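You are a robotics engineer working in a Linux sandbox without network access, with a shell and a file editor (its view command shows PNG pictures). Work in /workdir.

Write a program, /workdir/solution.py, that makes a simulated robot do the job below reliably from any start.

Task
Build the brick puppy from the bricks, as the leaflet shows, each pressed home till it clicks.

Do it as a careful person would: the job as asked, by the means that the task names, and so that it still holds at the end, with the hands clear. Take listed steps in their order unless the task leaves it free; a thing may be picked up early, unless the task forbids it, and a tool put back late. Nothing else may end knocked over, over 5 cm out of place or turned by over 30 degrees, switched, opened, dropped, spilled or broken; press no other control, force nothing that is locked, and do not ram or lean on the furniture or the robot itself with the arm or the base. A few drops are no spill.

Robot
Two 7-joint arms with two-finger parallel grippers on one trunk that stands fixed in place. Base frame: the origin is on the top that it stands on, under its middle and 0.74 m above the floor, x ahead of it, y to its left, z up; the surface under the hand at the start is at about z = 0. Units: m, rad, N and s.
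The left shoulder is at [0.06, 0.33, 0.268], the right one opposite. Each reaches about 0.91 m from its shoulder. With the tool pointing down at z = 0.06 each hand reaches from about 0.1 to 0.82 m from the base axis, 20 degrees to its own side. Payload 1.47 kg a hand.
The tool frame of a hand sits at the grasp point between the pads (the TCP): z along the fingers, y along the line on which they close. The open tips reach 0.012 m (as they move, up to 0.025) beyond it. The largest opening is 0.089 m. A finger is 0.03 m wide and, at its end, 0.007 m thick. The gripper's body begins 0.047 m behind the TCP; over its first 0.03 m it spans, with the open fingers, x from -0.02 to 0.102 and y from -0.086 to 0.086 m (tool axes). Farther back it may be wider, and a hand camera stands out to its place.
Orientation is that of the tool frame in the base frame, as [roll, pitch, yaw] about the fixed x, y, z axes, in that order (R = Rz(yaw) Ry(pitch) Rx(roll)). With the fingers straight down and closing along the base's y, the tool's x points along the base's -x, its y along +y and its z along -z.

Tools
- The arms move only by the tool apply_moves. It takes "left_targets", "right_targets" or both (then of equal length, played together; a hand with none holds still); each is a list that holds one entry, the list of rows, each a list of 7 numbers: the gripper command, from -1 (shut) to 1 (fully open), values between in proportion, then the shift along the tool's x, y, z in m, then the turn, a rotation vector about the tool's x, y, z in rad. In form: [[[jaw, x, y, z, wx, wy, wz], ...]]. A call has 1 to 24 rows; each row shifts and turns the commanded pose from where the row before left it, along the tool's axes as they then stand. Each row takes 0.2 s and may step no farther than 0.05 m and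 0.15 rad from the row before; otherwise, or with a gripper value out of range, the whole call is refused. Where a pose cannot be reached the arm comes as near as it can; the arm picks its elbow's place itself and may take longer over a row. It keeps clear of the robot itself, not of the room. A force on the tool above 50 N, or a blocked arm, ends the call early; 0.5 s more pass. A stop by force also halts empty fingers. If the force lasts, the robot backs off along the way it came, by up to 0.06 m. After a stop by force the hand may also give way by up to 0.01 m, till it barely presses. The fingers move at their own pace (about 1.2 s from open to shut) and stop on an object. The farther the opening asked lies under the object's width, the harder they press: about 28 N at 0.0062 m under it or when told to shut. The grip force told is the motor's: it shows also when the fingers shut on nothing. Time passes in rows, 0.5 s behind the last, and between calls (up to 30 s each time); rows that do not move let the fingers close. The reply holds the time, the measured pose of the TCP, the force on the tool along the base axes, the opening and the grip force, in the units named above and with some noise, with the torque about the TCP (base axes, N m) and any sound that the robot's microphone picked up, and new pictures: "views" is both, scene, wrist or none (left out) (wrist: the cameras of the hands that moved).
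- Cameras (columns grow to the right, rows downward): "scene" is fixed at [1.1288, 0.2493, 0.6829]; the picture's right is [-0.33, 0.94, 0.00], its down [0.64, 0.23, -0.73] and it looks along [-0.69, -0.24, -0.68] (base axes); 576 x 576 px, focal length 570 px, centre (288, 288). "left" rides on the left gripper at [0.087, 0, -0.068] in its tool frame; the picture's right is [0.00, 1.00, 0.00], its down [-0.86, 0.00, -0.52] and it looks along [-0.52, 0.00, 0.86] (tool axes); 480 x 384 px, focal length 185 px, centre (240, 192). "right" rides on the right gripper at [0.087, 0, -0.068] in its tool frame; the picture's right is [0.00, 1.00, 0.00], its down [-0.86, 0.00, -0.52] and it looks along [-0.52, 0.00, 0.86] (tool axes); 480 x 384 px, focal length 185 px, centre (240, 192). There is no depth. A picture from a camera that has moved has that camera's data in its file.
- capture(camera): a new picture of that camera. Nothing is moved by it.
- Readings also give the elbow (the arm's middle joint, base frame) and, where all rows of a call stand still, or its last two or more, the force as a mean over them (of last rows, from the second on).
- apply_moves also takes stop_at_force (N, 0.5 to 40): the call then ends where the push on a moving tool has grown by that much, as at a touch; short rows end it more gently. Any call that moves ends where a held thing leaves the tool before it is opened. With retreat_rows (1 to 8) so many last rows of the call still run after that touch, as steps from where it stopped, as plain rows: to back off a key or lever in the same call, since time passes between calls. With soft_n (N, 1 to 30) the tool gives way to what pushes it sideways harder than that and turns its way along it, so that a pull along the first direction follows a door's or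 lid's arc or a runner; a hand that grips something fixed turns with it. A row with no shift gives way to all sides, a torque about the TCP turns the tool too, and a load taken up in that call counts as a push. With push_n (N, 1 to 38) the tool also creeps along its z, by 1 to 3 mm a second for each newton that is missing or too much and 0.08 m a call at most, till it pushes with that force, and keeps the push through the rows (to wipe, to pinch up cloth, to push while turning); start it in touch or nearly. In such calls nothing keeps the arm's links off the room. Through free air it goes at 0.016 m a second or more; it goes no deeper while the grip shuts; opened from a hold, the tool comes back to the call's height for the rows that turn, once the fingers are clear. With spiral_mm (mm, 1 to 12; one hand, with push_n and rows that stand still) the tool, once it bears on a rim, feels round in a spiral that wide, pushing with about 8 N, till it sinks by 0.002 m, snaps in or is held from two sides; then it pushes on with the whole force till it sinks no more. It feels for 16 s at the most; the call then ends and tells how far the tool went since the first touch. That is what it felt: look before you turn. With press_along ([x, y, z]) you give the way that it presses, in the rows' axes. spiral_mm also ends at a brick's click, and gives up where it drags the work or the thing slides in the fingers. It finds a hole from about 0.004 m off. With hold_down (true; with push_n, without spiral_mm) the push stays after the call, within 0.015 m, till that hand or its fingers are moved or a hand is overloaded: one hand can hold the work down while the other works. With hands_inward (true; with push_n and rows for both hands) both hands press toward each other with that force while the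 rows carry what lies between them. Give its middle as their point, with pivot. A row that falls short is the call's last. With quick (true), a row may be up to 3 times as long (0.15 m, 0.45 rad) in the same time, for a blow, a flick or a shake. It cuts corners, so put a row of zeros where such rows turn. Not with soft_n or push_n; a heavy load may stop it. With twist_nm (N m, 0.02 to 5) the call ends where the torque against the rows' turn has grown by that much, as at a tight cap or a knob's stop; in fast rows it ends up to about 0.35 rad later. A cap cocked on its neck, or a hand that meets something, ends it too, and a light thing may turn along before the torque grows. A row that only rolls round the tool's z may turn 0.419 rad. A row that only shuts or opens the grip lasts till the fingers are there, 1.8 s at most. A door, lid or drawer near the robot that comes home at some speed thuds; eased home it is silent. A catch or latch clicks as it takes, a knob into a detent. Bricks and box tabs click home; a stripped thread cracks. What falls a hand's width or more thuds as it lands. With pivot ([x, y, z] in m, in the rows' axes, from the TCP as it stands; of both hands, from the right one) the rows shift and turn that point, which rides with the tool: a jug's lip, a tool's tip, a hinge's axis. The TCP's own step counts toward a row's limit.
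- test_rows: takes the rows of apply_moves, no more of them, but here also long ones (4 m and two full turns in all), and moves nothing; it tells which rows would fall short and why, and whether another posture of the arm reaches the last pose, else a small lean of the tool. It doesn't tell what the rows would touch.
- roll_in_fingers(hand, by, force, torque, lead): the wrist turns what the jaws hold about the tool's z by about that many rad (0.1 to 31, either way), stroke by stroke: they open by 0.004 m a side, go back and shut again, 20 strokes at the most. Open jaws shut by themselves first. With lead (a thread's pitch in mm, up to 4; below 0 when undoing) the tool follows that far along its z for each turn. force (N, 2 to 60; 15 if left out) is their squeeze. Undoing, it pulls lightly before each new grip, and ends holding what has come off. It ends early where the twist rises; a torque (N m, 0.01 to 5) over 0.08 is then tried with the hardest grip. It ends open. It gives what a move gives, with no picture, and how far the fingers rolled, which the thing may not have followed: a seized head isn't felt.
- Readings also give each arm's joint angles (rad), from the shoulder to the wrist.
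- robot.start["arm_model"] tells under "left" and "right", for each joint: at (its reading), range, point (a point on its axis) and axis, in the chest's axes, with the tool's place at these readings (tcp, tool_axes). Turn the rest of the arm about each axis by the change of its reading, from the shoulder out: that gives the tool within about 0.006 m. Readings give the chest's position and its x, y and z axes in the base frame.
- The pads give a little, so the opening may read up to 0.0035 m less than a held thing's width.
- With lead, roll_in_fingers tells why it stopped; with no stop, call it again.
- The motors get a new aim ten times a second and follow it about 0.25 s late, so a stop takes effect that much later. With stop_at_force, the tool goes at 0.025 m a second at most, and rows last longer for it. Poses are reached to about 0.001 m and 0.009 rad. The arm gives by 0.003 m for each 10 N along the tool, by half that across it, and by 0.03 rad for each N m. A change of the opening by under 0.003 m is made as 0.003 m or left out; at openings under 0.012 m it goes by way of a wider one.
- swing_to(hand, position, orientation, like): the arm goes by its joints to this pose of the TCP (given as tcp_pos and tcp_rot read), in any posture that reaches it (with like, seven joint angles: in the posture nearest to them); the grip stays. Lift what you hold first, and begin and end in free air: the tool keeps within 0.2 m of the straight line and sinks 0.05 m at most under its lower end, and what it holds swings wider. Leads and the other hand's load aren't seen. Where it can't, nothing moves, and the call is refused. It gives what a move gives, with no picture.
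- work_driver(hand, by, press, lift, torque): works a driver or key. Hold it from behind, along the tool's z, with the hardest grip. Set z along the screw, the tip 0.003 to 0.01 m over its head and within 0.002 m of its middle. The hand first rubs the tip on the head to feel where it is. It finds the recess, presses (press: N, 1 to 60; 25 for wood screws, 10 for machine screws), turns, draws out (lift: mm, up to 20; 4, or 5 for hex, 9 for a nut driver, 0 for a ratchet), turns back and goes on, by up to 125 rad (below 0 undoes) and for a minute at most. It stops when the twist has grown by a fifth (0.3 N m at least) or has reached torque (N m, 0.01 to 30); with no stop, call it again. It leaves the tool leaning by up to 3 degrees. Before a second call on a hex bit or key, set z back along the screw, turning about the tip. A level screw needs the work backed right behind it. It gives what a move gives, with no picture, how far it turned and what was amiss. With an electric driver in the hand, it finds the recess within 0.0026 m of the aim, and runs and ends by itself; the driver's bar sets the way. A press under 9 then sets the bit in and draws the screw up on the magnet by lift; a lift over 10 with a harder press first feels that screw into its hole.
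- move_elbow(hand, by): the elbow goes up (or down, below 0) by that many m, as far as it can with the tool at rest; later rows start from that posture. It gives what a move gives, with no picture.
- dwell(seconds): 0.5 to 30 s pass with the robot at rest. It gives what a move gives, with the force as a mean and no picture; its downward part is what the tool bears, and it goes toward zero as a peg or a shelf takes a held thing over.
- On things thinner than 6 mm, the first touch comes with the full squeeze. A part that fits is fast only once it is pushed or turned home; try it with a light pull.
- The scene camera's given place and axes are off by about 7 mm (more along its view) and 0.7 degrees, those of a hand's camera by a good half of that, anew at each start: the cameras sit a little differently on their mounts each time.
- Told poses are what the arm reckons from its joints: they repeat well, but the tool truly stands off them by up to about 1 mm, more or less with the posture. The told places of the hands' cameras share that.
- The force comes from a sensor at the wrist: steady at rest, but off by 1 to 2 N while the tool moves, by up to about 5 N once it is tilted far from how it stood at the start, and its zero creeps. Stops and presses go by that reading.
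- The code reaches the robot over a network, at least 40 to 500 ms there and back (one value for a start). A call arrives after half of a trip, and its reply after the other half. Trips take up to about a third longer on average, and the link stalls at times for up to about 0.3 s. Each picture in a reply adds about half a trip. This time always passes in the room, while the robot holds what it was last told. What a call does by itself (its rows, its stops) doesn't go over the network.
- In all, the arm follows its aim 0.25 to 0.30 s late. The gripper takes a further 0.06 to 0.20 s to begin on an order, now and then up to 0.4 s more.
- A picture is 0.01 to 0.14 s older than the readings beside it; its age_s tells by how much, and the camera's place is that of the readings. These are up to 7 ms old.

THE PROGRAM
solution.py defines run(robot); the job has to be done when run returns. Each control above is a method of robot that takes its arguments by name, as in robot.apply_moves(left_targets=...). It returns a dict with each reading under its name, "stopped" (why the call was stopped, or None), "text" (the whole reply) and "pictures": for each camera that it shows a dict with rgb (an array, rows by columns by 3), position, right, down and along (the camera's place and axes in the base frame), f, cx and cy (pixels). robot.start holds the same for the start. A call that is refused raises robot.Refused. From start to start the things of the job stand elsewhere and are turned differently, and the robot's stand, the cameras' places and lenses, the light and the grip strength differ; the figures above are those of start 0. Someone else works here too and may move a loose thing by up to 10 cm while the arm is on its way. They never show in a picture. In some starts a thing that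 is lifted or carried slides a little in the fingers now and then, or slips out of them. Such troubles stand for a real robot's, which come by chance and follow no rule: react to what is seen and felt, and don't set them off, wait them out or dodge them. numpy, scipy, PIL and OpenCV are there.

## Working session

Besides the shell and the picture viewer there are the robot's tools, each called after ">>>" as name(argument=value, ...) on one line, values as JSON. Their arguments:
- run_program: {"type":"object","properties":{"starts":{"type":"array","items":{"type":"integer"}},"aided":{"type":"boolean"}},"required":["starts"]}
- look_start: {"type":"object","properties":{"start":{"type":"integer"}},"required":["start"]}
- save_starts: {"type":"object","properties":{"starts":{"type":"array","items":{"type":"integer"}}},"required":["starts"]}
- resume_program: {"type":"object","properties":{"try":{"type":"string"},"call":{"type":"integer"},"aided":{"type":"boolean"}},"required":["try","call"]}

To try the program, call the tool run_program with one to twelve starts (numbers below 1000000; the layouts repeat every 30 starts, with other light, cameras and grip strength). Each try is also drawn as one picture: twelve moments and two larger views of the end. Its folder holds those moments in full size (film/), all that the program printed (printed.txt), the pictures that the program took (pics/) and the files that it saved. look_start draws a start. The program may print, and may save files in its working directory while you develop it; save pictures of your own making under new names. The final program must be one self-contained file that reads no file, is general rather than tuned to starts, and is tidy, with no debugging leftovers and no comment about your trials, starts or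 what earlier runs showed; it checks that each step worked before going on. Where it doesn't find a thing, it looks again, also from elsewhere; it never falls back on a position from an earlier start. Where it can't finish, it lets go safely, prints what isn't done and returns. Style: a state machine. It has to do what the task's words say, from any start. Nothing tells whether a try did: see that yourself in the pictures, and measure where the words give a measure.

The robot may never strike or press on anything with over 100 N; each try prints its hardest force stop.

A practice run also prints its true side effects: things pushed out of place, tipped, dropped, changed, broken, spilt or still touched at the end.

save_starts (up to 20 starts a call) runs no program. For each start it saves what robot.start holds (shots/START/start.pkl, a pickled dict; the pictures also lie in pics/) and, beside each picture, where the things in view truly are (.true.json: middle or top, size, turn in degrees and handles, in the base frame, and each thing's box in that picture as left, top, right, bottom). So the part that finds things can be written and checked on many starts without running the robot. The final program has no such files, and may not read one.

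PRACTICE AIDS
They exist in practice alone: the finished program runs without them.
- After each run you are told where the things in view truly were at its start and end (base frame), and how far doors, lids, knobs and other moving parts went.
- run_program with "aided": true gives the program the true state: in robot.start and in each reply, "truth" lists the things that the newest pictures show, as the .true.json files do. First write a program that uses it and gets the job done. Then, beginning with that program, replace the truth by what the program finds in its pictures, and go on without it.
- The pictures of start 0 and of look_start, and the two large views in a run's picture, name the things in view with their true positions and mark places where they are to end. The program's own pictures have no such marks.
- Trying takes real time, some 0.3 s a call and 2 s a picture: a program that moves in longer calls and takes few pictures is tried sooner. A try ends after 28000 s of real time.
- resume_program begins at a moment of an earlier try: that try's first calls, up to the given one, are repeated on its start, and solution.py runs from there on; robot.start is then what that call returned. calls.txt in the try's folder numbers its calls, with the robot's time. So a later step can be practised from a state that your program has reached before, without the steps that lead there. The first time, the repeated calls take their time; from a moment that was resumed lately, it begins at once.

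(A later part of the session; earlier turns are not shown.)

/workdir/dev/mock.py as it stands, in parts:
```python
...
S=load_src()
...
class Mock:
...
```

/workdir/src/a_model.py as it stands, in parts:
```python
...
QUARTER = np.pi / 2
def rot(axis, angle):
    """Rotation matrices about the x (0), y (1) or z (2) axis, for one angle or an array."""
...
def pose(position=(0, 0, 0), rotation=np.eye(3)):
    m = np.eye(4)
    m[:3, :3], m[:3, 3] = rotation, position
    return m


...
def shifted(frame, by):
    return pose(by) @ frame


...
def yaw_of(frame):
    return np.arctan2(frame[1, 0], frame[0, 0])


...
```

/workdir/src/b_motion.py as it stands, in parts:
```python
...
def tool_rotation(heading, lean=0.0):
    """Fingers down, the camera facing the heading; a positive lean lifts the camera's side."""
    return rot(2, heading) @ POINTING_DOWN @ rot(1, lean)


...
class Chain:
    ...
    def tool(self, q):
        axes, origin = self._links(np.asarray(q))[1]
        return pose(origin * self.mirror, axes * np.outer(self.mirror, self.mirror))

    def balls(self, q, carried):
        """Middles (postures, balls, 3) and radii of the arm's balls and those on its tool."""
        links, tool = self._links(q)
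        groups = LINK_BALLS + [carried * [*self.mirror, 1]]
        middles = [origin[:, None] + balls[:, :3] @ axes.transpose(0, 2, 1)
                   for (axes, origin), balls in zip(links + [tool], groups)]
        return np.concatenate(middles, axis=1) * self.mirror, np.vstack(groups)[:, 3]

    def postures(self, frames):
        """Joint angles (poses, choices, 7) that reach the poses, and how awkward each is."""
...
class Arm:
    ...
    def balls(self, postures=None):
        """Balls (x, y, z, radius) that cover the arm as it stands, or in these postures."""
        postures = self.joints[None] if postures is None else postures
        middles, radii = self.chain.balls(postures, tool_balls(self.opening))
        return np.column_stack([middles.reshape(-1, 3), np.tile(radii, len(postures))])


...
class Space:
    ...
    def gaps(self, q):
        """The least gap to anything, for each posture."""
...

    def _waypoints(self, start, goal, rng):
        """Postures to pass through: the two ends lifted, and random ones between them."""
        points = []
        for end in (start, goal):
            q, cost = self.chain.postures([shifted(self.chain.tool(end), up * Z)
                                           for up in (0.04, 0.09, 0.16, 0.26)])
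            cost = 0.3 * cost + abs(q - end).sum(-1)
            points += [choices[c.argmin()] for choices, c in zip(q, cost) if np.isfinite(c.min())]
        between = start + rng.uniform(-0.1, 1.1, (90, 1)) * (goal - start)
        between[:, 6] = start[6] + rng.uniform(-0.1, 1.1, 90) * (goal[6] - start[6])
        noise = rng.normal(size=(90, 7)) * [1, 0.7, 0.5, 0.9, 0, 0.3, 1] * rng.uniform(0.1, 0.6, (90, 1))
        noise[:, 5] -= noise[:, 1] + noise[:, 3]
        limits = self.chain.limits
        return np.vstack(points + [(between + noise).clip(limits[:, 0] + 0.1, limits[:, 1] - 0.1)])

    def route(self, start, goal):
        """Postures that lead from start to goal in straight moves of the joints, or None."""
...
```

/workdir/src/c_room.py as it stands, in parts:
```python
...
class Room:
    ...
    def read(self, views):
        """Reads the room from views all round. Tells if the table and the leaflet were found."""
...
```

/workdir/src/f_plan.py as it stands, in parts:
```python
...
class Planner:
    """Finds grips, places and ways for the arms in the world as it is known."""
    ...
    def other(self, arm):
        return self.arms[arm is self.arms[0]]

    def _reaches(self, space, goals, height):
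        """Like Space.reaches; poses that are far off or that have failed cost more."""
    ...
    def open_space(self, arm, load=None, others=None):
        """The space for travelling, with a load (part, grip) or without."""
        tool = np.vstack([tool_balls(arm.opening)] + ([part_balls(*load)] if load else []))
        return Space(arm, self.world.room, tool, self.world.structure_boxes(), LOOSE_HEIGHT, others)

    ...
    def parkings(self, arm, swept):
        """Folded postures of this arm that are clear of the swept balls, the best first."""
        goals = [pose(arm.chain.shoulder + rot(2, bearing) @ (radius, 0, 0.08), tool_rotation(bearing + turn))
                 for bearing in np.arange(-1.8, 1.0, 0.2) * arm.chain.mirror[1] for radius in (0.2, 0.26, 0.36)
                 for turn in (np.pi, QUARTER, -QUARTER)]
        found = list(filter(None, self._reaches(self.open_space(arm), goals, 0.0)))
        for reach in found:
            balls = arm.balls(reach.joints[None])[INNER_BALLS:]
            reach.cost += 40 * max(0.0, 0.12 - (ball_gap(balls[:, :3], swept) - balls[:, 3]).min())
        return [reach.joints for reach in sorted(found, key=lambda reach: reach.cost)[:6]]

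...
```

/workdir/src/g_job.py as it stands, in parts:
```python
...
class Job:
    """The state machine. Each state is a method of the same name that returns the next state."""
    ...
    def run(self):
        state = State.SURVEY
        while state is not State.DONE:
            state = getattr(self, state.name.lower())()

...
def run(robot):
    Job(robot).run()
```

```bash
cd /workdir; cat src/g_job.py; cat dev/truthworld.py dev/build.sh dev/wrap.py dev/trace.py
```

```text
# ----------------------------------------------------------------------------------------------
# The job
# ----------------------------------------------------------------------------------------------

SURVEY_HEIGHT = 0.36
ALIGN_HEIGHT = 0.009        # of a part over its home, before it is lowered onto the studs
NEIGHBOUR_GAP = 0.003       # kept from a part beside its place on the way down
PRESS_FORCES = (20, 30)
SEAT_TRIALS = np.array([0, 0.0009, -0.0009, 0.0018, -0.0018])
SETBACKS_ALLOWED = 14


class State(Enum):
    SURVEY = auto()         # look all round from high up
    CHOOSE = auto()         # choose a piece, an arm and a grip for the next step
    SEARCH = auto()         # look elsewhere for what is missing
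    CALIBRATE = auto()      # find how the hand's camera sits on its mount
    APPROACH = auto()       # go over the piece and look at it closely
    GRASP = auto()
    SET_DOWN = auto()       # put the piece on the table for a better grip
    CARRY = auto()
    ALIGN = auto()          # bring the part just over its studs
    PRESS = auto()          # press it home in the fingers
    PRESS_TOP = auto()      # press it home with the finger tips
    CHECK = auto()          # let go and look at the result
    RECOVER = auto()        # free the hand after something went wrong
    FINISH = auto()
    DONE = auto()


class Job:
    """The state machine. Each state is a method of the same name that returns the next state."""

    def __init__(self, robot):
        self.arms = [Arm(robot, hand) for hand in ('left', 'right')]
        self.world = World(self.arms)
        self.planner = Planner(self.arms, self.world)
        self.arm = self.plan = self.goal = self.sights = self.trouble = None
        self.last_seen = np.zeros(3)
        self.setbacks = self.seatings = self.rounds = 0

    def run(self):
        state = State.SURVEY
        while state is not State.DONE:
            state = getattr(self, state.name.lower())()

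    @property
    def step(self):
        return LEAFLET_STEPS[len(self.world.built)]

    @property
    def load(self):
        return self.plan.piece.part, self.plan.grip

    @property
    def holding(self):
        return self.arm.jaw == -1 and self.arm.opening > 0.012

    def setback(self, trouble, then=State.RECOVER):
        self.trouble = trouble
        self.setbacks += 1
        return then if self.setbacks <= SETBACKS_ALLOWED else State.FINISH

    def survey(self):
        for arm in self.arms:
            arm.raise_elbow()
            arm.set_jaws(WIDEST)
            arm.rise(SURVEY_HEIGHT + 0.02 * self.setbacks - arm.tool[2, 3])
        views = []
        for arm in self.arms:
            views.append(self.world.look(arm))
            turn = -np.sign(arm.joints[6]) * QUARTER
            for _ in range(3):
                joints = np.r_[arm.joints[:6], np.clip(wrap(arm.joints[6] + turn), -3, 3)]
                if self.planner.travel(arm, joints):
                    views.append(self.world.look(arm))
        if not self.world.survey(views):
            return self.setback('the table or the leaflet was not found',
                                State.SURVEY if self.setbacks < 2 else State.FINISH)
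        return State.CHOOSE

    def choose(self):
        if len(self.world.built) == len(LEAFLET_STEPS):
            return State.FINISH
        self.rounds += 1
        if self.rounds > 60:
            return self.setback(f'no good grip on the {self.step.part.name}', State.FINISH)
        self.plan = self.world.plate is not None and self.planner.fetch(self.step)
        if not self.plan:
            return State.SEARCH
        self.arm, self.sights = self.plan.pick.arm, None
        self.last_seen = self.plan.piece.pose[:3, 3]
        return State.APPROACH if self.arm.hand in self.world.trims else State.CALIBRATE

    def search(self):
        wanted = BASE if self.world.plate is None else self.step.part
        if self.sights is None:
            self.sights = self.world.likely_places(wanted, self.last_seen)
        while self.sights:
            reach = self.planner.viewpoint(*self.sights.pop(0))
            if reach and self.planner.travel(reach.arm, reach.joints):
                self.world.scan(self.world.look(reach.arm))
                return State.CHOOSE
        return self.setback(f'the {wanted.name} was not found in reach', State.FINISH)

    def calibrate(self):
        plate, views = self.world.plate, []
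        self.arm.set_jaws(WIDEST)
        for heading in yaw_of(plate) + 0.6 + QUARTER * np.arange(4):
            reach = self.planner.viewpoint(plate[:3, 3], self.world.structure_height() + 0.09,
                                           [self.arm], [heading])
            if reach and self.planner.travel(self.arm, reach.joints):
                views.append(self.world.look(self.arm))
        if not self.world.calibrate(self.arm.hand, views):
            return self.setback('the base plate was not seen clearly', State.CHOOSE)
        return State.CHOOSE

    def approach(self):
        arm, pick = self.arm, self.plan.pick
        arm.set_jaws(self.plan.width + JAW_MARGIN)
        if not self.planner.travel(arm, pick.joints):
            self.planner.shunned.append((arm, pick.goal))
            return self.setback(f'no way to the {self.step.part.name}')
        view = self.world.look(arm)
        self.world.scan(view)
        plan = self.world.plate is not None and self.planner.fetch(self.step)
        if (not plan or plan.pick.arm is not arm or plan.piece.view is not view
                or abs(plan.pick.joints - arm.joints).max() > 0.35 or apart(plan.pick.goal, arm.tool) > 0.02):
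            return State.CHOOSE
        self.plan = plan
        return State.GRASP

    def grasp(self):
        arm, plan, part = self.arm, self.plan, self.plan.piece.part
        goal = plan.pick.goal
        self.planner.shunned.append((arm, goal))
        arm.set_jaws(plan.width + JAW_MARGIN)
        if not (arm.slide(shifted(goal, (LOOSE_HEIGHT + 0.01) * Z)) and
                arm.slide(shifted(goal, 0.003 * Z), 0.005, touch=6)):
            return self.setback(f'something is in the way at the {part.name}')
        if part.height < BRICK_HEIGHT:
            if not arm.feel_down(0.014):
                return self.setback('the table was not felt')
            lift = tip_height(part) + tip_depth(plan.width, plan.lean) - tip_depth(arm.opening, plan.lean)
            goal = shifted(goal, (arm.tool[2, 3] + lift - goal[2, 3]) * Z)
        arm.settle(goal)
        arm.set_jaws(0)
        if not self.holding or not (plan.stopover or abs(arm.opening - plan.width) < 0.004):
            return self.setback(f'the {part.name} was not gripped squarely')
        if not plan.stopover:
            grip = self.world.gripped(self.world.look(arm), part, plan.pick.goal @ plan.grip)
            if grip is None:
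                return self.setback(f'the {part.name} is not between the fingers')
            plan.grip = grip
        self.world.pieces.remove(plan.piece)
        self.planner.shunned.pop()
        arm.rise(CARRY_HEIGHT + 0.005)
        return State.SET_DOWN if plan.stopover else State.CARRY

    def set_down(self):
        arm, plan = self.arm, self.plan
        there = (self.holding and self.planner.travel(arm, plan.stopover.joints, self.load)
                 and arm.slide(shifted(plan.stopover.goal, 0.012 * Z)))
        if not (there and self.holding and arm.feel_down(0.02)):
            return self.setback(f'the {plan.piece.part.name} could not be set down')
        arm.set_jaws(plan.width + JAW_MARGIN)
        self.world.expect(plan.piece.part, arm.tool @ plan.grip)
        arm.rise(LOOK_HEIGHT)
        self.world.scan(self.world.look(arm))
        return State.CHOOSE

    def carry(self):
        arm, name = self.arm, self.step.part.name
        for _ in range(4):
            put = self.holding and self.planner.put(arm, self.step, self.plan.grip)
            if not (put and self.planner.travel(arm, put.joints, self.load) and self.holding):
                return self.setback(f'the {name} did not get to its place')
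            goal = self.measure()
            if goal is None:
                return self.setback(f'the {name} or its place was not seen')
            if apart(goal, arm.tool) < 0.012 and norm(turn_between(arm.tool, goal)) < 0.2:
                self.goal, self.seatings = goal, 0
                return State.ALIGN
        return self.setback('the base plate keeps moving')

    def measure(self):
        """Looks at the held part and the plate. Gives the tool pose that has the part at home."""
        view = self.world.look(self.arm)
        grip = self.world.held(view, *self.load)
        if grip is None or not self.world.find_plate(view, self.load):
            return None
        self.plan.grip = grip
        held = view.tool @ grip
        home = min(self.step.part.alike(self.world.plate @ self.step.place),
                   key=lambda frame: norm(turn_between(held, frame)))
        return home @ inverse(held) @ self.arm.tool

    def align(self):
        arm, name = self.arm, self.step.part.name
        aside = NEIGHBOUR_GAP * self.world.away_from_neighbour(self.step)
        if arm.tool[2, 3] > self.goal[2, 3] + 0.02:
            if not (arm.slide(shifted(self.goal, aside + (LOOSE_HEIGHT + 0.006) * Z)) and
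                    arm.slide(shifted(self.goal, aside + ALIGN_HEIGHT * Z), 0.005, touch=5)):
                return self.setback(f'something is in the way of the {name}')
        for _ in range(4):
            arm.settle(shifted(self.goal, ALIGN_HEIGHT * Z))
            self.goal = self.measure() if self.holding else None
            if self.goal is None:
                return self.setback(f'the {name} or its place was not seen')
            if apart(self.goal, arm.tool) > 0.012:
                arm.rise(CARRY_HEIGHT)
                return self.setback('the base plate was moved', State.CARRY)
            if apart(self.goal, arm.tool) < 0.0006 and norm(turn_between(arm.tool, self.goal)) < 0.025:
                break
        return State.PRESS

    def press(self):
        arm, part = self.arm, self.step.part
        if self.seatings:
            arm.settle(shifted(self.goal, ALIGN_HEIGHT * Z + SEAT_TRIALS[self.seatings] * arm.tool[:3, 0]))
        arm.clicks = 0
        if arm.feel_down(ALIGN_HEIGHT + 0.002) and arm.tool[2, 3] - self.goal[2, 3] < STUD_HEIGHT + 0.003:
            if part is TILE:
                arm.push(5, 0.8)
                arm.push(1, 0.6)
                return State.PRESS_TOP
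            if self.push_home():
                return State.CHECK
        self.seatings += 1
        arm.rise(ALIGN_HEIGHT - STUD_HEIGHT)
        if self.seatings == len(SEAT_TRIALS) or not self.holding:
            return self.setback(f'the {part.name} does not click home')
        self.goal = self.measure()
        return State.ALIGN if self.goal is not None else self.setback(f'the {part.name} was not seen')

    def push_home(self):
        for force in PRESS_FORCES:
            self.arm.push(force, 1.6)
            if self.arm.clicks:
                break
        self.arm.push(1, 1.0)
        return self.arm.clicks > 0

    def press_top(self):
        arm, part = self.arm, self.step.part
        arm.set_jaws(2 * PITCH + JAW_MARGIN)
        top = self.goal @ self.plan.grip @ pose(part.height * Z)
        over = pose(top[:3, 3] + (tip_reach(0) + ALIGN_HEIGHT) * Z, self.goal[:3, :3])
        arm.slide(shifted(over, 0.004 * Z))
        arm.set_jaws(0.004)
        arm.settle(over)
        if not (arm.feel_down(ALIGN_HEIGHT + 0.002) and self.push_home()):
            return self.setback(f'the {part.name} does not click home')
        arm.rise(0.01)
        return State.CHECK

    def check(self):
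        arm, step = self.arm, self.step
        arm.set_jaws(2 * PITCH + JAW_MARGIN)
        arm.rise(CARRY_HEIGHT + 0.01)
        if not self.world.confirm(self.world.look(arm), step):
            return self.setback(f'the {step.part.name} is not in its place')
        self.setbacks = self.rounds = 0
        self.planner.shunned.clear()
        return State.CHOOSE

    def recover(self):
        arm = self.arm
        self.last_seen = arm.tool[:3, 3]
        if self.holding and self.plan.piece not in self.world.pieces:
            arm.rise(max(0.0, self.world.structure_height() + CARRY_HEIGHT - arm.tool[2, 3]))
            self.plan.stopover = self.planner.stopover(self.plan, self.plan.lean, self.step)
            return State.SET_DOWN if self.plan.stopover else State.FINISH
        arm.set_jaws(self.plan.width + JAW_MARGIN)
        arm.rise(LOOK_HEIGHT)
        self.world.scan(self.world.look(arm))
        return State.CHOOSE

    def finish(self):
        if self.arm and self.holding:
            self.arm.slide(shifted(self.arm.tool, (0.02 - self.arm.tool[2, 3]) * Z), touch=3)
            self.arm.set_jaws(self.plan.width + JAW_MARGIN)
        for arm in self.arms:
            if arm.tool[2, 3] < 0.25:
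                arm.rise(0.06)
        left = LEAFLET_STEPS[len(self.world.built):]
        if left:
            print(f'Not done, as {self.trouble}. Still to put on: '
                  + ', '.join(f'{step.part.name} (step {step.number})' for step in left) + '.')
        else:
            print('The puppy is built.')
        return State.DONE


def run(robot):
    Job(robot).run()


# ---- development: perception replaced by the truth ----
_NAMES = {'green base plate': BASE, 'white two-by-two brick': WHITE, 'orange two-by-two brick': ORANGE, 'brown two-by-three brick': BROWN3, 'brown two-by-two brick': BROWN2,
          'white two-by-two sloped brick': TAIL, 'red two-by-two building plate': COLLAR, 'brown two-by-four brick': BROWN4, 'black two-by-four brick': BLACK4,
          'beige two-by-two sloped brick': SNOUT, 'brown two-by-two building tile': TILE}


def _things(truth):
    things = truth if isinstance(truth, list) else truth.get('things', [])
    out = []
    for t in things:
        part = _NAMES.get(t['name'])
        if part:
            c = np.array(t['centre'], float)
            out.append((part, flat(c[0], c[1], np.radians(t['yaw']), c[2] - part.full_height / 2), t))
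    return out


class TruthWorld(World):
    def look(self, arm):
        view = super().look(arm)
        view.truth = _things(arm.robot.last['truth'])
        return view

    def survey(self, views):
        if not self.room.read(views):
            return False
        for view in views:
            self.scan(view, False)
        return True

    def scan(self, view, prune=True):
        self.find_plate(view)
        clear = self.room.unhidden(view)
        for piece in list(self.pieces):
            if prune and lookup(clear, view.project(piece.pose[None, :3, 3]))[0] > 0.9 and norm(piece.pose[:3, 3] - view.eye) < 0.4:
                self.pieces.remove(piece)
        for part, frame, t in view.truth:
            if part is BASE or frame[2, 3] > 0.004:
                continue
            if t['tilt'] > 10:
                note('TILTED', t)
                continue
            frame[2, 3] = 0
            self.pieces = [p for p in self.pieces if apart(p.pose, frame) > 0.02] + [Piece(part, frame, view)]

    def find_plate(self, view, load=None):
        for part, frame, t in view.truth:
            if part is BASE:
                frame[2, 3] = 0
                self.plate = frame if self.plate is None else min(BASE.alike(frame), key=lambda f: norm(turn_between(f, self.plate)))
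                return True
        return False

    def calibrate(self, hand, views):
        self.trims[hand] = np.eye(4)
        return True

    def gripped(self, view, part, frame):
        return self.held(view, part, inverse(view.tool) @ frame)

    def held(self, view, part, grip):
        guess = view.tool @ grip
        near = [(f, t) for p, f, t in view.truth if p is part and norm(f[:3, 3] - guess[:3, 3]) < 0.02]
        if not near:
            return None
        frame = min(part.alike(near[0][0]), key=lambda f: norm(turn_between(f, guess)))
        new = inverse(view.tool) @ frame
        note('HELD', part.name, (new[:3, 3] * 1000).round(1), 'tilt', near[0][1]['tilt'], 'SLID' if norm(new[:3, 3] - grip[:3, 3]) > 0.0018 else '')
        return pose(new[:3, 3], grip[:3, :3])

    def confirm(self, view, step):
        self.find_plate(view)
        home = self.plate @ step.place
        ok = any(p is step.part and norm(f[:3, 3] - home[:3, 3]) < 0.0025 for p, f, t in view.truth)
        if ok:
            self.built.append(step)
        return ok


World = TruthWorld
#!/bin/bash
# build.sh final | dev | truth
cd /workdir
case $1 in
 final) cat src/*.py > solution.py;;
 dev) cat src/*.py dev/trace.py dev/wrap.py > solution.py;;
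 truth) cat src/*.py dev/truthworld.py dev/trace.py dev/wrap.py > solution.py;;
esac
python -m py_compile solution.py && wc -l solution.py


# ---- development wrapper (not part of the final program) ----
import pickle as _pickle, time as _time, traceback as _traceback
np.set_printoptions(precision=4, suppress=True, linewidth=160)
_LOG = []


def note(*a):
    text = ' '.join(map(str, a))
    _LOG.append(('note', text, None))
    with open('notes.txt', 'a') as f:
        f.write(text + '\n')


def _strip(reply):
    if not isinstance(reply, dict):
        return reply
    r = dict(reply)
    r['pictures'] = {k: {a: b for a, b in p.items() if a != 'rgb'} for k, p in (reply.get('pictures') or {}).items()}
    return r


class _Recorder:
    def __init__(self, robot):
        self._robot, self.start, self.Refused = robot, robot.start, robot.Refused
        self.last = robot.start
        self.count = 0
        _LOG.append(('start', {}, _strip(robot.start)))

    def __getattr__(self, name):
        method = getattr(self._robot, name)

        def call(**kw):
            self.count += 1
            try:
                reply = method(**kw)
            except self.Refused as e:
                _LOG.append((name, kw, str(e)))
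                note('  #%d REFUSED' % self.count, name, e)
                raise
            _LOG.append((name, kw, _strip(reply)))
            self.last = reply
            hand = kw.get('hand') or kw.get('camera') or ('left' if 'left_targets' in kw else 'right')
            extra = [l[:200] for l in reply['text'].split('\n') if not l.startswith(('time', 'left', 'right', 'chest'))]
            opts = {k: v for k, v in kw.items() if k in ('stop_at_force', 'push_n')}
            if hand + '_tcp_pos' in reply:
                note('  #%d' % self.count, name[:5], hand, reply.get('time'), opts or '', reply[hand + '_tcp_pos'], 'F', reply[hand + '_ft_force'],
                     'w', reply[hand + '_grip_width'], extra or '')
            else:
                note('  #%d' % self.count, name, hand, extra)
            return reply
        return call


_run = run


def run(robot):
    t0 = _time.time()
    try:
        _run(_Recorder(robot))
    finally:
        _pickle.dump(_LOG, open('log.pkl', 'wb'))
        print('real %.0f s, cpu %.0f s' % (_time.time() - t0, _time.process_time()))


# ---- development: state trace ----
def _traced(self):
    state = State.SURVEY
    while state is not State.DONE:
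        n = len(self.world.built)
        note('STATE', state.name, n, LEAFLET_STEPS[n].part.name if n < 14 else '', 'cpu %.0f' % _time.process_time(),
             ('RELAY lean %.2f' % self.plan.lean) if state is State.GRASP and self.plan.stopover else '')
        state = getattr(self, state.name.lower())()


def _setback(self, trouble, then=State.RECOVER, _old=Job.setback):
    note('SETBACK', trouble)
    print('setback at call', self.arms[0].robot.count, ':', trouble)
    return _old(self, trouble, then)


Job.run, Job.setback = _traced, _setback
```

```bash
cd /workdir; cat dev/mock.py dev/data.py dev/t_room.py dev/mont.py; cat /tmp/dbg.py
```

```text
"""A kinematic stand-in for the robot, to exercise the planner and the state machine."""
from data import *
import time
S=load_src()
notes=[]
S.note=lambda *a: notes.append(' '.join(map(str,a))); S._time=time
exec(open('/workdir/dev/truthworld.py').read(),S.__dict__); exec(open('/workdir/dev/trace.py').read(),S.__dict__)
TABLES=pickle.load(open('/workdir/dev/tables.pkl','rb'))
R=S.Rotation
class Mock:
    class Refused(Exception): pass
    def __init__(s,i):
        s.start=shot(i%40 if i<40 else i%30); s.count=0; s.swings=0; s.path=0
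        s.ch={h:S.Chain(h,s.start['arm_model'][h]['range']) for h in ('left','right')}
        s.q={h:np.array(s.start[h+'_joint angles']) for h in s.ch}; s.w={h:0.0888 for h in s.ch}; s.held={h:None for h in s.ch}
        s.things=[[p,S.shifted(f,-f[2,3]*S.Z)] for p,f,t in S._things(layout(i))]; s.heard=''; s.qlog=[]
        f,h,L=TABLES[i%30]; rng=np.random.default_rng(i); plate=[t for t in s.things if t[0] is S.BASE][0]
        if i>=40: s.things=[plate]
        for part in S.PARTS:
            while sum(t[0] is part for t in s.things)<sum(st.part is part for st in S.LEAFLET_STEPS):
                p=np.r_[rng.uniform(-0.06,0.86),rng.uniform(-0.7,0.74),0]; d=[S.norm(p[:2]-(0.06,y)) for y in (.33,-.33)]
                if (abs(S.apply(S.inverse(f),p)[:2])<(0.65,0.39)).all() and 0.11<min(d)<0.85 and S.norm(p)>0.095 and S.leaflet_gap(p,L)>0.04 and S.apply(S.inverse(L),p)[1]<0 and S.box_gap(p,*S.BASE.box(plate[1]))>0.04 and all(S.norm(p-t[1][:3,3])>0.06 for t in s.things) and S.norm(p-plate[1][:3,3])<0.5 and (p[0]>0.05 or S.norm(p)>0.15):
                    s.things.append([part,S.flat(p[0],p[1],rng.uniform(-3.14,3.14))])
    def ik(s,h,T):
        q=s.q[h].copy()
        for _ in range(6):
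            F=s.ch[h].tool(q); e=np.r_[T[:3,3]-F[:3,3],F[:3,:3]@S.turn_between(F,T)]
            if np.linalg.norm(e)<1e-5: break
            J=[]
            for k in range(7):
                G=s.ch[h].tool(q+1e-5*np.eye(7)[k]); J.append(np.r_[G[:3,3]-F[:3,3],F[:3,:3]@S.turn_between(F,G)]/1e-5)
            J=np.array(J).T; q=q+J.T@np.linalg.solve(J@J.T+1e-6*np.eye(6),e)
            q=q.clip(*s.ch[h].limits.T)
        s.q[h]=q
    def reply(s,stopped=None):
        r={'stopped':stopped,'text':s.heard,'pictures':{'left':1,'right':1}}; s.heard=''; s.count+=1
        for h in s.ch:
            T=s.ch[h].tool(s.q[h])
            if s.held[h]: s.held[h][0][1]=T@s.held[h][1]
            r.update({h+'_tcp_pos':T[:3,3],h+'_tcp_rot':R.from_matrix(T[:3,:3]).as_euler('xyz'),h+'_joint angles':s.q[h],h+'_ft_force':[0,0,0],h+'_grip_width':s.w[h]})
        return r
    def move_elbow(s,hand,by): return s.reply()
    def swing_to(s,hand,position,orientation,like):
        s.swings+=1; s.q[hand]=np.array(like); return s.reply()
    def apply_moves(s,views,stop_at_force=None,push_n=None,soft_n=None,**kw):
        h=list(kw)[0].split('_')[0]; rows=np.array(kw[h+'_targets'][0]); T=s.ch[h].tool(s.q[h])
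        assert len(rows)<=24 and S.norm(rows[:,1:4]).max()<=0.05 and S.norm(rows[:,4:]).max()<=0.15, rows
        want=(rows[0,0]+1)/2*0.0888
        if s.held[h]:
            if want>s.w[h]:
                t=s.held[h][0]; s.held[h]=None; s.w[h]=want
                if S.box_gap(t[1][:3,3]*[1,1,0],*S.BASE.box([f for p,f in s.things if p is S.BASE][0]))>0.01: t[1]=S.flat(*t[1][:2,3],S.yaw_of(t[1]))
        elif want==0:
            tip=S.apply(T,(0,0,0.02)); t=min(s.things[1:] if s.things[0][0] is S.BASE else [t for t in s.things if t[0] is not S.BASE],key=lambda t:S.norm(t[1][:3,3]-tip))
            if S.norm(t[1][:3,3]-tip)<0.03: s.held[h]=(t,S.inverse(T)@t[1]); s.w[h]=np.ptp(S.apply(t[1],t[0].corners)@T[:3,1])
            else: s.w[h]=0
        else: s.w[h]=want
        if push_n and push_n>10:
            s.heard='heard: click'; T=S.shifted(T,-0.003*S.Z)
            if not s.held[h]:
                for t in s.things:
                    if t[0] is S.TILE: t[1][2,3]=17*0.0064
        for k,row in enumerate(rows):
            T=T@S.twist(row[1:])
            if stop_at_force==3 and k==6: s.ik(h,T); return s.reply('stopped')
        s.ik(h,T); return s.reply()
class MockWorld(S.TruthWorld):
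    def look(self,arm):
        m=arm.robot; v=type('V',(),{})(); arm.picture(); v.tool=arm.tool; m.pics=getattr(m,'pics',0)+1
        v.truth=[(p,f.copy(),{'tilt':0}) for p,f in m.things]; return v
    def survey(self,views):
        f,h,L=TABLES[self.arms[0].robot.layout]; r=self.room
        back=f[:2,1]@f[:2,3]+h[1]; h=np.array([0.7,0.44]); r.table=(f,h); r.leaflet=L
        r.walls=[(f[:2,1],back-0.005),(f[:2,0],f[:2,0]@f[:2,3]+0.82),(-f[:2,0],-f[:2,0]@f[:2,3]+0.82)]
        self.scan(views[0]); return True
    def scan(self,view,prune=False):
        self.find_plate(view); self.pieces=[S.Piece(p,S.shifted(f,-f[2,3]*S.Z),view) for p,f,t in view.truth if p is not S.BASE and f[2,3]<0.004]
S.World=MockWorld
if __name__=='__main__':
    for i in map(int,sys.argv[1:]):
        notes.clear(); m=Mock(i); m.layout=i%30; t=time.time()
        job=S.Job(m); job.run()
        st=[n for n in notes if n.startswith('STATE')]
        print(i,'built',len(job.world.built),'calls',m.count,'swings',m.swings,'pics',m.pics,'cal',list(job.world.trims),'approaches',sum('APPROACH' in n for n in st),[n.split(' cpu')[0][12:]+n[-5:] for n in st if 'RELAY' in n],'%.0f s'%(time.time()-t),flush=True)
        open(f'/tmp/mock{i}.txt','w').write('\n'.join(notes))
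"""Loading of saved starts and recorded runs."""
import pickle, glob, json, os, re, sys
import numpy as np, cv2
np.set_printoptions(precision=4, suppress=True, linewidth=170)
NAMES = {'green base plate':'BASE','white two-by-two brick':'WHITE','orange two-by-two brick':'ORANGE','brown two-by-three brick':'BROWN3','brown two-by-two brick':'BROWN2',
 'white two-by-two sloped brick':'TAIL','red two-by-two building plate':'COLLAR','brown two-by-four brick':'BROWN4','black two-by-four brick':'BLACK4','beige two-by-two sloped brick':'SNOUT','brown two-by-two building tile':'TILE'}
def shot(i): return pickle.load(open(f'/workdir/shots/{i}/start.pkl','rb'))
def layout(i):
    "true things of a layout"
    th={}
    for n in (i%30,i%30+30):
        for c in ['scene','left','right']:
            f=f'/workdir/shots/{n}/pics/000_{c}.true.json'
            if os.path.exists(f):
                for t in json.load(open(f))['things']:
                    if all(np.linalg.norm(np.subtract(t['centre'],k[1]))>0.01 for k in th): th[(t['name'],tuple(t['centre']))]=t
    return list(th.values())
def load_log(run):
    "list of (name, kwargs, reply) with the pictures put back"
    d=run if os.path.isdir(run) else glob.glob(f'/workdir/runs/{run}*')[0]
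    log=pickle.load(open(d+'/log.pkl','rb'))
    files={c:sorted(glob.glob(f'{d}/pics/*_{c}.png'),key=lambda f:int(os.path.basename(f).split('_')[0])) for c in ('scene','left','right')}
    for name,kw,r in log:
        if isinstance(r,dict):
            for c,p in r['pictures'].items():
                p['file']=files[c].pop(0); p['rgb']=cv2.imread(p['file'])[...,::-1].copy()
    return log
def load_src(*parts):
    import types
    m=types.ModuleType('sol'); sys.modules['sol']=m
    for f in sorted(glob.glob('/workdir/src/*.py')):
        if not parts or os.path.basename(f)[0] in parts: exec(compile(open(f).read(),f,'exec'),m.__dict__)
    return m
from data import *
import time
S=load_src('a','b','c')
from types import SimpleNamespace as NS
def views_of(log,upto=None,cams=('left','right','scene')):
    start=log[0][2]; chains={h:S.Chain(h,start['arm_model'][h]['range']) for h in ('left','right')}
    last=start; V=[]
    for name,kw,r in log:
        if not isinstance(r,dict): continue
        if 'left_tcp_pos' in r: last=r
        for cam,p in r['pictures'].items():
            if cam not in cams: continue
            arms=[NS(chain=chains[h],joints=np.array(last[h+'_joint angles']),opening=last[h+'_grip_width']) for h in chains]
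            v=S.View(p,cam,np.eye(4),S.robot_balls(arms)); v.rgb=p['rgb']; v.file=p['file']; v.truth=r.get('truth'); v.reading=last; V.append(v)
            if upto and len(V)>=upto: return V
    return V
if __name__=='__main__':
  tiles=[]
  for run in sys.argv[1:]:
    t=time.time(); V=views_of(load_log(run),10,('left','right')); t1=time.time()
    room=S.Room(); ok=room.read(V)
    i=int(run.split('start')[1]); L=[t for t in layout(i) if t['name']=='leaflet'][0]
    Lt=S.flat(*L['centre'][:2],np.radians(L['yaw']))@S.pose((0,-0.0965,0)); E=S.inverse(Lt)@room.leaflet
    print(run,ok,'score %.2f'%room.score,'table',room.table[0][:2,3],np.degrees(S.yaw_of(room.table[0])).round(1),room.table[1]*2,'leaflet err',E[:2,3],np.degrees(S.yaw_of(E)).round(1),'wall behind %.3f'%(room.walls[0][1]-room.walls[0][0]@Lt[:2,3]),'rel yaw %.1f'%np.degrees(S.wrap(S.yaw_of(Lt)-S.yaw_of(room.table[0]),np.pi)),'%.1f %.1f'%(t1-t,time.time()-t1))
    shown,tables=room.maps
    im=np.dstack([tables/(shown+.01)*255]*3).astype('u1'); im[shown<.5]=(90,0,0)
    px=lambda P:np.round((np.asarray(P)[:,[1,0]]-S.GROUND[0,0,[1,0]])/S.CELL).astype(int)
    f,h=room.table; cv2.polylines(im,[px(S.apply(f,[(a*h[0],b*h[1],0) for a,b in((1,1),(1,-1),(-1,-1),(-1,1))]))],True,(0,0,255))
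    cv2.polylines(im,[px(S.apply(room.leaflet,[(.21,0,0),(.21,.193,0),(-.21,.193,0),(-.21,0,0)]))],True,(0,255,0))
    tiles.append(im[::-1,::-1])
  while len(tiles)%4 and len(tiles)>4: tiles.append(0*im)
  cv2.imwrite('v/m.png',np.vstack([np.hstack(tiles[k:k+4]) for k in range(0,len(tiles),4)]))
import sys,glob
from PIL import Image, ImageDraw
def mont(fs,out,cols=4,crop=None,scale=1):
    ims=[Image.open(f).convert('RGB') for f in fs]
    if crop: ims=[i.crop(crop) for i in ims]
    ims=[i.resize((int(i.width*scale),int(i.height*scale)),Image.LANCZOS) for i in ims]
    w=max(i.width for i in ims); h=max(i.height for i in ims)
    W=Image.new('RGB',(cols*w,((len(ims)+cols-1)//cols)*h))
    for j,im in enumerate(ims):
        ImageDraw.Draw(im).text((2,2),fs[j].split('/')[-1][:-4],fill=(255,255,0))
        W.paste(im,((j%cols)*w,(j//cols)*h))
    W.save(out)
if __name__=='__main__':
    mont(sys.argv[1:],'v/m.png')
import sys; sys.path.insert(0,'/workdir/dev')
from mock import *
old=S.Planner.travel
def travel(self,arm,joints,load=None):
    q0=arm.joints.copy(); ok=old(self,arm,joints,load)
    if not ok:
        o=self.other(arm)
        print('FAIL',arm.hand,q0,joints,'other',o.joints,o.tool[:3,3])
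        print(' alone',self.open_space(arm,load).gaps(np.array([q0,joints])),'with',self.open_space(arm,load,o.balls()).gaps(np.array([q0,joints])), self.open_space(arm,load).route(q0,joints))
    return ok
S.Planner.travel=travel
m=Mock(int(sys.argv[1])); m.layout=int(sys.argv[1]); job=S.Job(m); job.run()
print([n for n in notes if 'RELAY' in n])
```

View /workdir/start0/pics/000_scene.png

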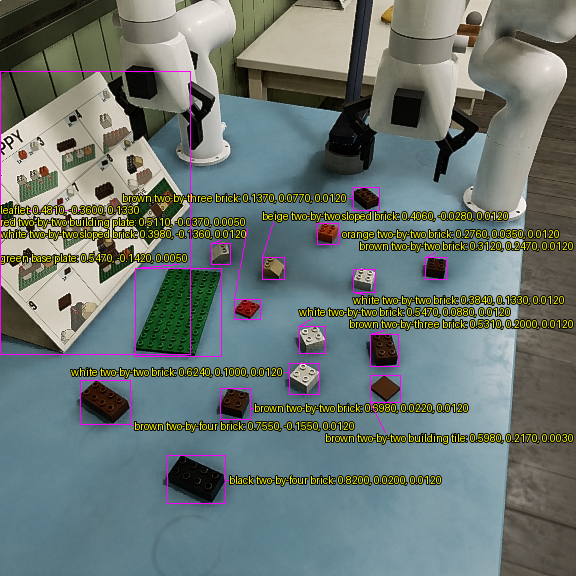

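```bash
cd /workdir; export OMP_NUM_THREADS=1; (timeout 280 python /tmp/dbg.py 17 > /tmp/o17 2>&1 &  timeout 280 python /tmp/dbg.py 6 > /tmp/o6 2>&1; timeout 200 python /tmp/dbg.py 10 > /tmp/o10 2>&1; wait); head -30 /tmp/o17 /tmp/o6 /tmp/o10
```

```text
==> /tmp/o17 <==
FAIL right [ 1.1401 -0.0752  0.      2.6051  0.      0.6116  0.4943] [-0.3149 -0.2393  0.      2.7677 -0.      0.6132  2.6697] other [ 0.8176  0.1371  0.0733  1.497  -0.0096  1.507   2.4628] [ 0.3865 -0.0681  0.36  ]
 alone [0.0216 0.023 ] with [0.0216 0.023 ] [array([-0.3149, -0.2393,  0.    ,  2.7677, -0.    ,  0.6132,  2.6697])]
setback at call 39 : the white 2x2 brick did not get to its place
FAIL right [-0.4259 -0.6432 -0.      2.8584 -0.      0.9264 -0.5829] [ 0.2621 -1.4393  1.0532  3.0129  1.042   1.5037  0.8252] other [ 1.1541  0.8174  0.      1.2115 -0.      1.1127  0.3687] [ 0.33   -0.28    0.1012]
 alone [0.0464 0.0431] with [0.0187 0.0041] [array([ 0.2621, -1.4393,  1.0532,  3.0129,  1.042 ,  1.5037,  0.8252])]
setback at call 282 : no way to the brown 2x4 brick
FAIL right [-0.4259 -0.7427 -0.      2.7054 -0.      1.1789 -0.5829] [ 0.2621 -1.4393  1.0532  3.0129  1.042   1.5037 -2.3164] other [ 1.1541  0.8174  0.      1.2115 -0.      1.1127  0.3687] [ 0.33   -0.28    0.1012]
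 alone [0.1095 0.0431] with [0.0385 0.0041] [array([ 0.2621, -1.4393,  1.0532,  3.0129,  1.042 ,  1.5037, -2.3164])]
setback at call 284 : no way to the brown 2x4 brick
FAIL right [-0.4259 -0.7617 -0.      2.5155 -0.      1.3878 -0.5829] [ 0.2621 -1.4393  1.0532  3.0129  1.042   1.5037  0.8252] other [ 1.1541  0.8174  0.      1.2115 -0.      1.1127  0.3687] [ 0.33   -0.28    0.1012]
 alone [0.1479 0.0431] with [0.0327 0.0041] [array([ 0.2621, -1.4393,  1.0532,  3.0129,  1.042 ,  1.5037,  0.8252])]
setback at call 286 : no way to the brown 2x4 brick
FAIL right [-0.4259 -0.7275 -0.      2.2956 -0.      1.5735 -0.5829] [ 0.2621 -1.4393  1.0532  3.0129  1.042   1.5037 -2.3164] other [ 1.1541  0.8174  0.      1.2115 -0.      1.1127  0.3687] [ 0.33   -0.28    0.1012]
 alone [0.1532 0.0431] with [0.0436 0.0041] [array([ 0.2621, -1.4393,  1.0532,  3.0129,  1.042 ,  1.5037, -2.3164])]
setback at call 288 : no way to the brown 2x4 brick
FAIL right [ 0.2924 -1.3833  1.1361  3.0422  1.1211  1.4259  0.8346] [-0.4259 -0.6506  0.      2.8519 -0.      0.9402 -0.5829] other [ 1.1541  0.8174  0.      1.2115 -0.      1.1127  0.3687] [ 0.33   -0.28    0.1012]
 alone [0.0216 0.0327] with [0.0095 0.0197] [array([-0.4259, -0.6506,  0.    ,  2.8519, -0.    ,  0.9402, -0.5829])]
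setback at call 301 : the brown 2x4 brick did not get to its place
FAIL right [ 0.9929 -0.404   0.      2.9109  0.      0.6347  0.9929] [-0.4259 -0.6506 -0.      2.8519  0.      0.9402 -0.5829] other [ 1.1541  0.8174  0.      1.2115 -0.      1.1127  0.3687] [ 0.33   -0.28    0.1012]
 alone [0.0216 0.0327] with [-0.0405  0.0197] [array([-0.4259, -0.6506, -0.    ,  2.8519,  0.    ,  0.9402, -0.5829])]
setback at call 318 : the brown 2x4 brick did not get to its place
FAIL right [ 0.9929 -0.404   0.      2.9109  0.      0.6347  0.9929] [-0.4259 -0.6506 -0.      2.8519  0.      0.9402 -0.5829] other [ 1.1541  0.8174  0.      1.2115 -0.      1.1127  0.3687] [ 0.33   -0.28    0.1012]
 alone [0.0216 0.0327] with [-0.0405  0.0197] [array([-0.4259, -0.6506, -0.    ,  2.8519,  0.    ,  0.9402, -0.5829])]
setback at call 333 : the brown 2x4 brick did not get to its place
FAIL right [ 0.9929 -0.404   0.      2.9109  0.      0.6347  0.9929] [-0.4259 -0.6506 -0.      2.8519  0.      0.9402 -0.5829] other [ 1.1541  0.8174  0.      1.2115 -0.      1.1127  0.3687] [ 0.33   -0.28    0.1012]
 alone [0.0216 0.0327] with [-0.0405  0.0197] [array([-0.4259, -0.6506, -0.    ,  2.8519,  0.    ,  0.9402, -0.5829])]
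setback at call 348 : the brown 2x4 brick did not get to its place
FAIL right [ 0.9929 -0.404   0.      2.9109  0.      0.6347  0.9929] [-0.4259 -0.6506 -0.      2.8519  0.      0.9402 -0.5829] other [ 1.1541  0.8174  0.      1.2115 -0.      1.1127  0.3687] [ 0.33   -0.28    0.1012]
 alone [0.0216 0.0327] with [-0.0405  0.0197] [array([-0.4259, -0.6506, -0.    ,  2.8519,  0.    ,  0.9402, -0.5829])]
setback at call 363 : the brown 2x4 brick did not get to its place

==> /tmp/o6 <==
FAIL left [ 1.0622  0.1796  0.      2.0764 -0.      0.8856  0.2768] [ 1.8418 -0.859   0.4494  3.0595  0.4217  0.9334 -0.8017] other [-0.     -0.3983 -0.      2.0873  0.      1.4526  0.    ] [ 0.42  -0.33   0.348]
 alone [0.0464 0.0482] with [0.0464 0.0482] None
setback at call 264 : no way to the brown 2x4 brick
FAIL left [ 1.8044 -0.5462  0.      3.0073  0.      0.6806 -1.9655] [ 1.0731  0.0911 -0.      2.1192 -0.      0.9313  0.2877] other [-0.     -0.3983 -0.      2.0873  0.      1.4526  0.    ] [ 0.42  -0.33   0.348]
 alone [0.0139 0.0203] with [0.0139 0.0203] None
setback at call 320 : the beige slope did not get to its place
The puppy is built.
['STATE GRASP 5 white 2x2 brick cpu 4 RELAY lean -0.25']

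==> /tmp/o10 <==
FAIL left [ 1.7845 -0.5499  0.      3.0242  0.      0.6672 -2.0203] [ 1.0563  0.0698 -0.      2.0986 -0.      0.9731  0.3233] other [-0.     -0.3983 -0.      2.0873  0.      1.4526  1.5708] [ 0.42  -0.33   0.348]
 alone [0.0152 0.032 ] with [0.0152 0.032 ] None
setback at call 342 : the brown tile did not get to its place
The puppy is built.
['STATE GRASP 5 white 2x2 brick cpu 4 RELAY lean -0.60']
```

```bash
cd /workdir; export OMP_NUM_THREADS=1; cat > /tmp/dbg3.py <<'E'
import sys; sys.path.insert(0,'/workdir/dev')
from mock import *
old=S.Planner.travel
def travel(self,arm,joints,load=None):
    q0=arm.joints.copy(); ok=old(self,arm,joints,load)
    if not ok:
        o=self.other(arm)
        print('FAIL',arm.hand,q0,joints,arm.chain.tool(q0)[:3,3],arm.chain.tool(joints)[:3,3],'other',o.joints,o.tool[:3,3])
        print('leaflet',self.world.room.leaflet[:2,3],np.degrees(S.yaw_of(self.world.room.leaflet)),self.world.room.walls,'plate',self.world.plate[:2,3])
        sw=arm.balls(np.linspace(q0,joints,8))
        for p in self.parkings(o,sw): print(p,o.chain.tool(p)[:3,3],self.open_space(o,others=arm.balls()).route(o.joints,p))
        sp=self.open_space(arm,load); print(sp.gaps(np.linspace(q0,joints,12)))
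        sys.exit()
    return ok
S.Planner.travel=travel
m=Mock(int(sys.argv[1])); m.layout=int(sys.argv[1]); job=S.Job(m); job.run()
E
timeout 280 python /tmp/dbg3.py 17; timeout 280 python /tmp/dbg3.py 6; timeout 280 python /tmp/dbg3.py 10
```

```text
FAIL right [ 1.1401 -0.0752  0.      2.6051  0.      0.6116  0.4943] [-0.3149 -0.2393  0.      2.7677 -0.      0.6132  2.6697] [0.213  0.003  0.0812] [ 0.3624 -0.4285  0.0826] other [ 0.8176  0.1371  0.0733  1.497  -0.0096  1.507   2.4628] [ 0.3865 -0.0681  0.36  ]
leaflet [ 0.514  -0.0974] -52.0 [(array([0.7119, 0.7023]), np.float64(0.5753432861211129)), (array([ 0.7023, -0.7119]), np.float64(1.3507747617082875)), (array([-0.7023,  0.7119]), np.float64(0.28922523829171254))] plate [ 0.315 -0.436]
[0.0216 0.0221 0.0225 0.0228 0.023  0.0232 0.0234 0.0234 0.0234 0.0233 0.0232 0.023 ]
FAIL left [ 1.0622  0.1796  0.      2.0764 -0.      0.8856  0.2768] [ 1.8418 -0.859   0.4494  3.0595  0.4217  0.9334 -0.8017] [ 0.3007 -0.1017  0.1432] [-0.063   0.156   0.1012] other [-0.     -0.3983 -0.      2.0873  0.      1.4526  0.    ] [ 0.42  -0.33   0.348]
leaflet [0.4549 0.1019] -53.0 [(array([0.6974, 0.7167]), np.float64(0.6316269981797943)), (array([ 0.7167, -0.6974]), np.float64(1.153616566905038)), (array([-0.7167,  0.6974]), np.float64(0.48638343309496196))] plate [ 0.312 -0.113]
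[-0.     -0.3983 -0.      2.0873  0.      1.4526  0.    ] [ 0.42  -0.33   0.348] [array([-0.    , -0.3983, -0.    ,  2.0873,  0.    ,  1.4526,  0.    ])]
[-0.2    -0.3983 -0.      2.0873  0.      1.4526  0.    ] [ 0.4128 -0.4015  0.348 ] [array([-0.2   , -0.3983, -0.    ,  2.0873,  0.    ,  1.4526,  0.    ])]
[-0.     -0.3983 -0.      2.0873  0.      1.4526  1.5708] [ 0.42  -0.33   0.348] [array([-0.    , -0.3983, -0.    ,  2.0873,  0.    ,  1.4526,  1.5708])]
[-0.2    -0.3983 -0.      2.0873  0.      1.4526  1.5708] [ 0.4128 -0.4015  0.348 ] [array([-0.2   , -0.3983, -0.    ,  2.0873,  0.    ,  1.4526,  1.5708])]
[-0.2    -0.3983 -0.      2.0873  0.      1.4526 -1.5708] [ 0.4128 -0.4015  0.348 ] [array([-0.2   , -0.3983, -0.    ,  2.0873,  0.    ,  1.4526, -1.5708])]
[-0.4    -0.3983 -0.      2.0873  0.      1.4526  0.    ] [ 0.3916 -0.4702  0.348 ] [array([-0.4   , -0.3983, -0.    ,  2.0873,  0.    ,  1.4526,  0.    ])]
[ 0.0464  0.0568  0.0973  0.0766  0.0408 -0.0138 -0.0403 -0.0234 -0.0025  0.022   0.0464  0.0482]
FAIL left [ 1.7845 -0.5499  0.      3.0242  0.      0.6672 -2.0203] [ 1.0563  0.0698 -0.      2.0986 -0.      0.9731  0.3233] [0.009  0.095  0.0772] [ 0.294 -0.084  0.181] other [-0.     -0.3983 -0.      2.0873  0.      1.4526  1.5708] [ 0.42  -0.33   0.348]
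leaflet [ 0.5551 -0.016 ] -50.0 [(array([0.6909, 0.723 ]), np.float64(0.6176556680334817)), (array([ 0.723 , -0.6909]), np.float64(1.118755656102239)), (array([-0.723 ,  0.6909]), np.float64(0.521244343897761))] plate [ 0.294 -0.084]
[-0.     -0.3983 -0.      2.0873  0.      1.4526  1.5708] [ 0.42  -0.33   0.348] [array([-0.    , -0.3983, -0.    ,  2.0873,  0.    ,  1.4526,  1.5708])]
[-0.2    -0.3983 -0.      2.0873  0.      1.4526  1.5708] [ 0.4128 -0.4015  0.348 ] [array([-0.2   , -0.3983, -0.    ,  2.0873,  0.    ,  1.4526,  1.5708])]
[-0.     -0.3983 -0.      2.0873  0.      1.4526  0.    ] [ 0.42  -0.33   0.348] [array([-0.    , -0.3983, -0.    ,  2.0873,  0.    ,  1.4526,  0.    ])]
[-0.2    -0.3983 -0.      2.0873  0.      1.4526  0.    ] [ 0.4128 -0.4015  0.348 ] [array([-0.2   , -0.3983, -0.    ,  2.0873,  0.    ,  1.4526,  0.    ])]
[-0.4    -0.3983 -0.      2.0873  0.      1.4526  1.5708] [ 0.3916 -0.4702  0.348 ] [array([-0.4   , -0.3983, -0.    ,  2.0873,  0.    ,  1.4526,  1.5708])]
[-0.4    -0.3983 -0.      2.0873  0.      1.4526  0.    ] [ 0.3916 -0.4702  0.348 ] [array([-0.4   , -0.3983, -0.    ,  2.0873,  0.    ,  1.4526,  0.    ])]
[ 0.0152 -0.0096 -0.0066 -0.0369  0.0001  0.0213  0.0496  0.0696  0.0445  0.0261  0.0266  0.032 ]
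```

```bash
cd /workdir; export OMP_NUM_THREADS=1; python - <<'E'
import re
s=open('src/b_motion.py').read()
old=s[s.index('    def _waypoints'):s.index('        between = start + rng')]
new='''    def _waypoints(self, start, goal, rng):
        """Postures to pass through: the two ends lifted or moved aside, and random ones between."""
        points = []
        for end in (start, goal):
            shifts = np.vstack([np.outer((0.04, 0.09, 0.16, 0.26), Z),
                                rng.uniform((-0.15, -0.15, 0), (0.15, 0.15, 0.15), (20, 3))])
            q, cost = self.chain.postures([shifted(self.chain.tool(end), shift) for shift in shifts])
            cost = 0.3 * cost + abs(q - end).sum(-1)
            points += [choices[c.argmin()] for choices, c in zip(q, cost) if np.isfinite(c.min())]
'''
s=s.replace(old,new)
open('src/b_motion.py','w').write(s)
s=open('src/f_plan.py').read()
old=s[s.index('        goals = [pose(arm.chain.shoulder + rot(2, bearing)'):s.index('        found = list(filter(None, self._reaches(self.open_space(arm), goals, 0.0)))')]
new='''        goals = [pose(arm.chain.shoulder + rot(2, bearing) @ (radius, 0, up), tool_rotation(bearing + turn))
                 for bearing in np.arange(-1.8, 1.0, 0.2) * arm.chain.mirror[1]
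                 for radius, up in ((0.2, 0.08), (0.26, 0.08), (0.36, 0.08), (0.3, 0.18), (0.42, 0.16))
                 for turn in (np.pi, QUARTER, -QUARTER)]
'''
s=s.replace(old,new)
open('src/f_plan.py','w').write(s)
E
(timeout 280 python /tmp/dbg3.py 17 > /tmp/o17 2>&1 &  timeout 280 python /tmp/dbg3.py 6 > /tmp/o6 2>&1; timeout 200 python /tmp/dbg3.py 10 > /tmp/o10 2>&1; wait); head -30 /tmp/o17 /tmp/o6 /tmp/o10; python dev/mont.py shots/17/pics/000_scene.png shots/17/pics/000_left.png shots/17/pics/000_right.png
```

```text
==> /tmp/o17 <==
The puppy is built.

==> /tmp/o6 <==
FAIL left [ 1.0622  0.1796  0.      2.0764 -0.      0.8856  0.2768] [ 1.8418 -0.859   0.4494  3.0595  0.4217  0.9334 -0.8017] [ 0.3007 -0.1017  0.1432] [-0.063   0.156   0.1012] other [-0.2    -0.3983 -0.      2.0873  0.      1.4526 -1.5708] [ 0.4128 -0.4015  0.348 ]
leaflet [0.4549 0.1019] -53.0 [(array([0.6974, 0.7167]), np.float64(0.6316269981797943)), (array([ 0.7167, -0.6974]), np.float64(1.153616566905038)), (array([-0.7167,  0.6974]), np.float64(0.48638343309496196))] plate [ 0.312 -0.113]
[-0.2    -0.3983 -0.      2.0873  0.      1.4526 -1.5708] [ 0.4128 -0.4015  0.348 ] [array([-0.2   , -0.3983, -0.    ,  2.0873,  0.    ,  1.4526, -1.5708])]
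[-0.4    -0.3983 -0.      2.0873  0.      1.4526 -1.5708] [ 0.3916 -0.4702  0.348 ] [array([-0.4   , -0.3983, -0.    ,  2.0873,  0.    ,  1.4526, -1.5708])]
[-0.2    -0.3983 -0.      2.0873  0.      1.4526  0.    ] [ 0.4128 -0.4015  0.348 ] [array([-0.2   , -0.3983, -0.    ,  2.0873,  0.    ,  1.4526,  0.    ])]
[-0.     -0.3983 -0.      2.0873  0.      1.4526  0.    ] [ 0.42  -0.33   0.348] [array([-0.    , -0.3983, -0.    ,  2.0873,  0.    ,  1.4526,  0.    ])]
[-0.4    -0.3983 -0.      2.0873  0.      1.4526  0.    ] [ 0.3916 -0.4702  0.348 ] [array([-0.4   , -0.3983, -0.    ,  2.0873,  0.    ,  1.4526,  0.    ])]
[-0.2    -0.5048 -0.      1.872   0.      1.7744 -1.5708] [ 0.354  -0.3896  0.448 ] [array([-0.2   , -0.5048, -0.    ,  1.872 ,  0.    ,  1.7744, -1.5708])]
[ 0.0464  0.0568  0.0973  0.0766  0.0408 -0.0138 -0.0403 -0.0234 -0.0025  0.022   0.0464  0.0482]

==> /tmp/o10 <==
The puppy is built.
```

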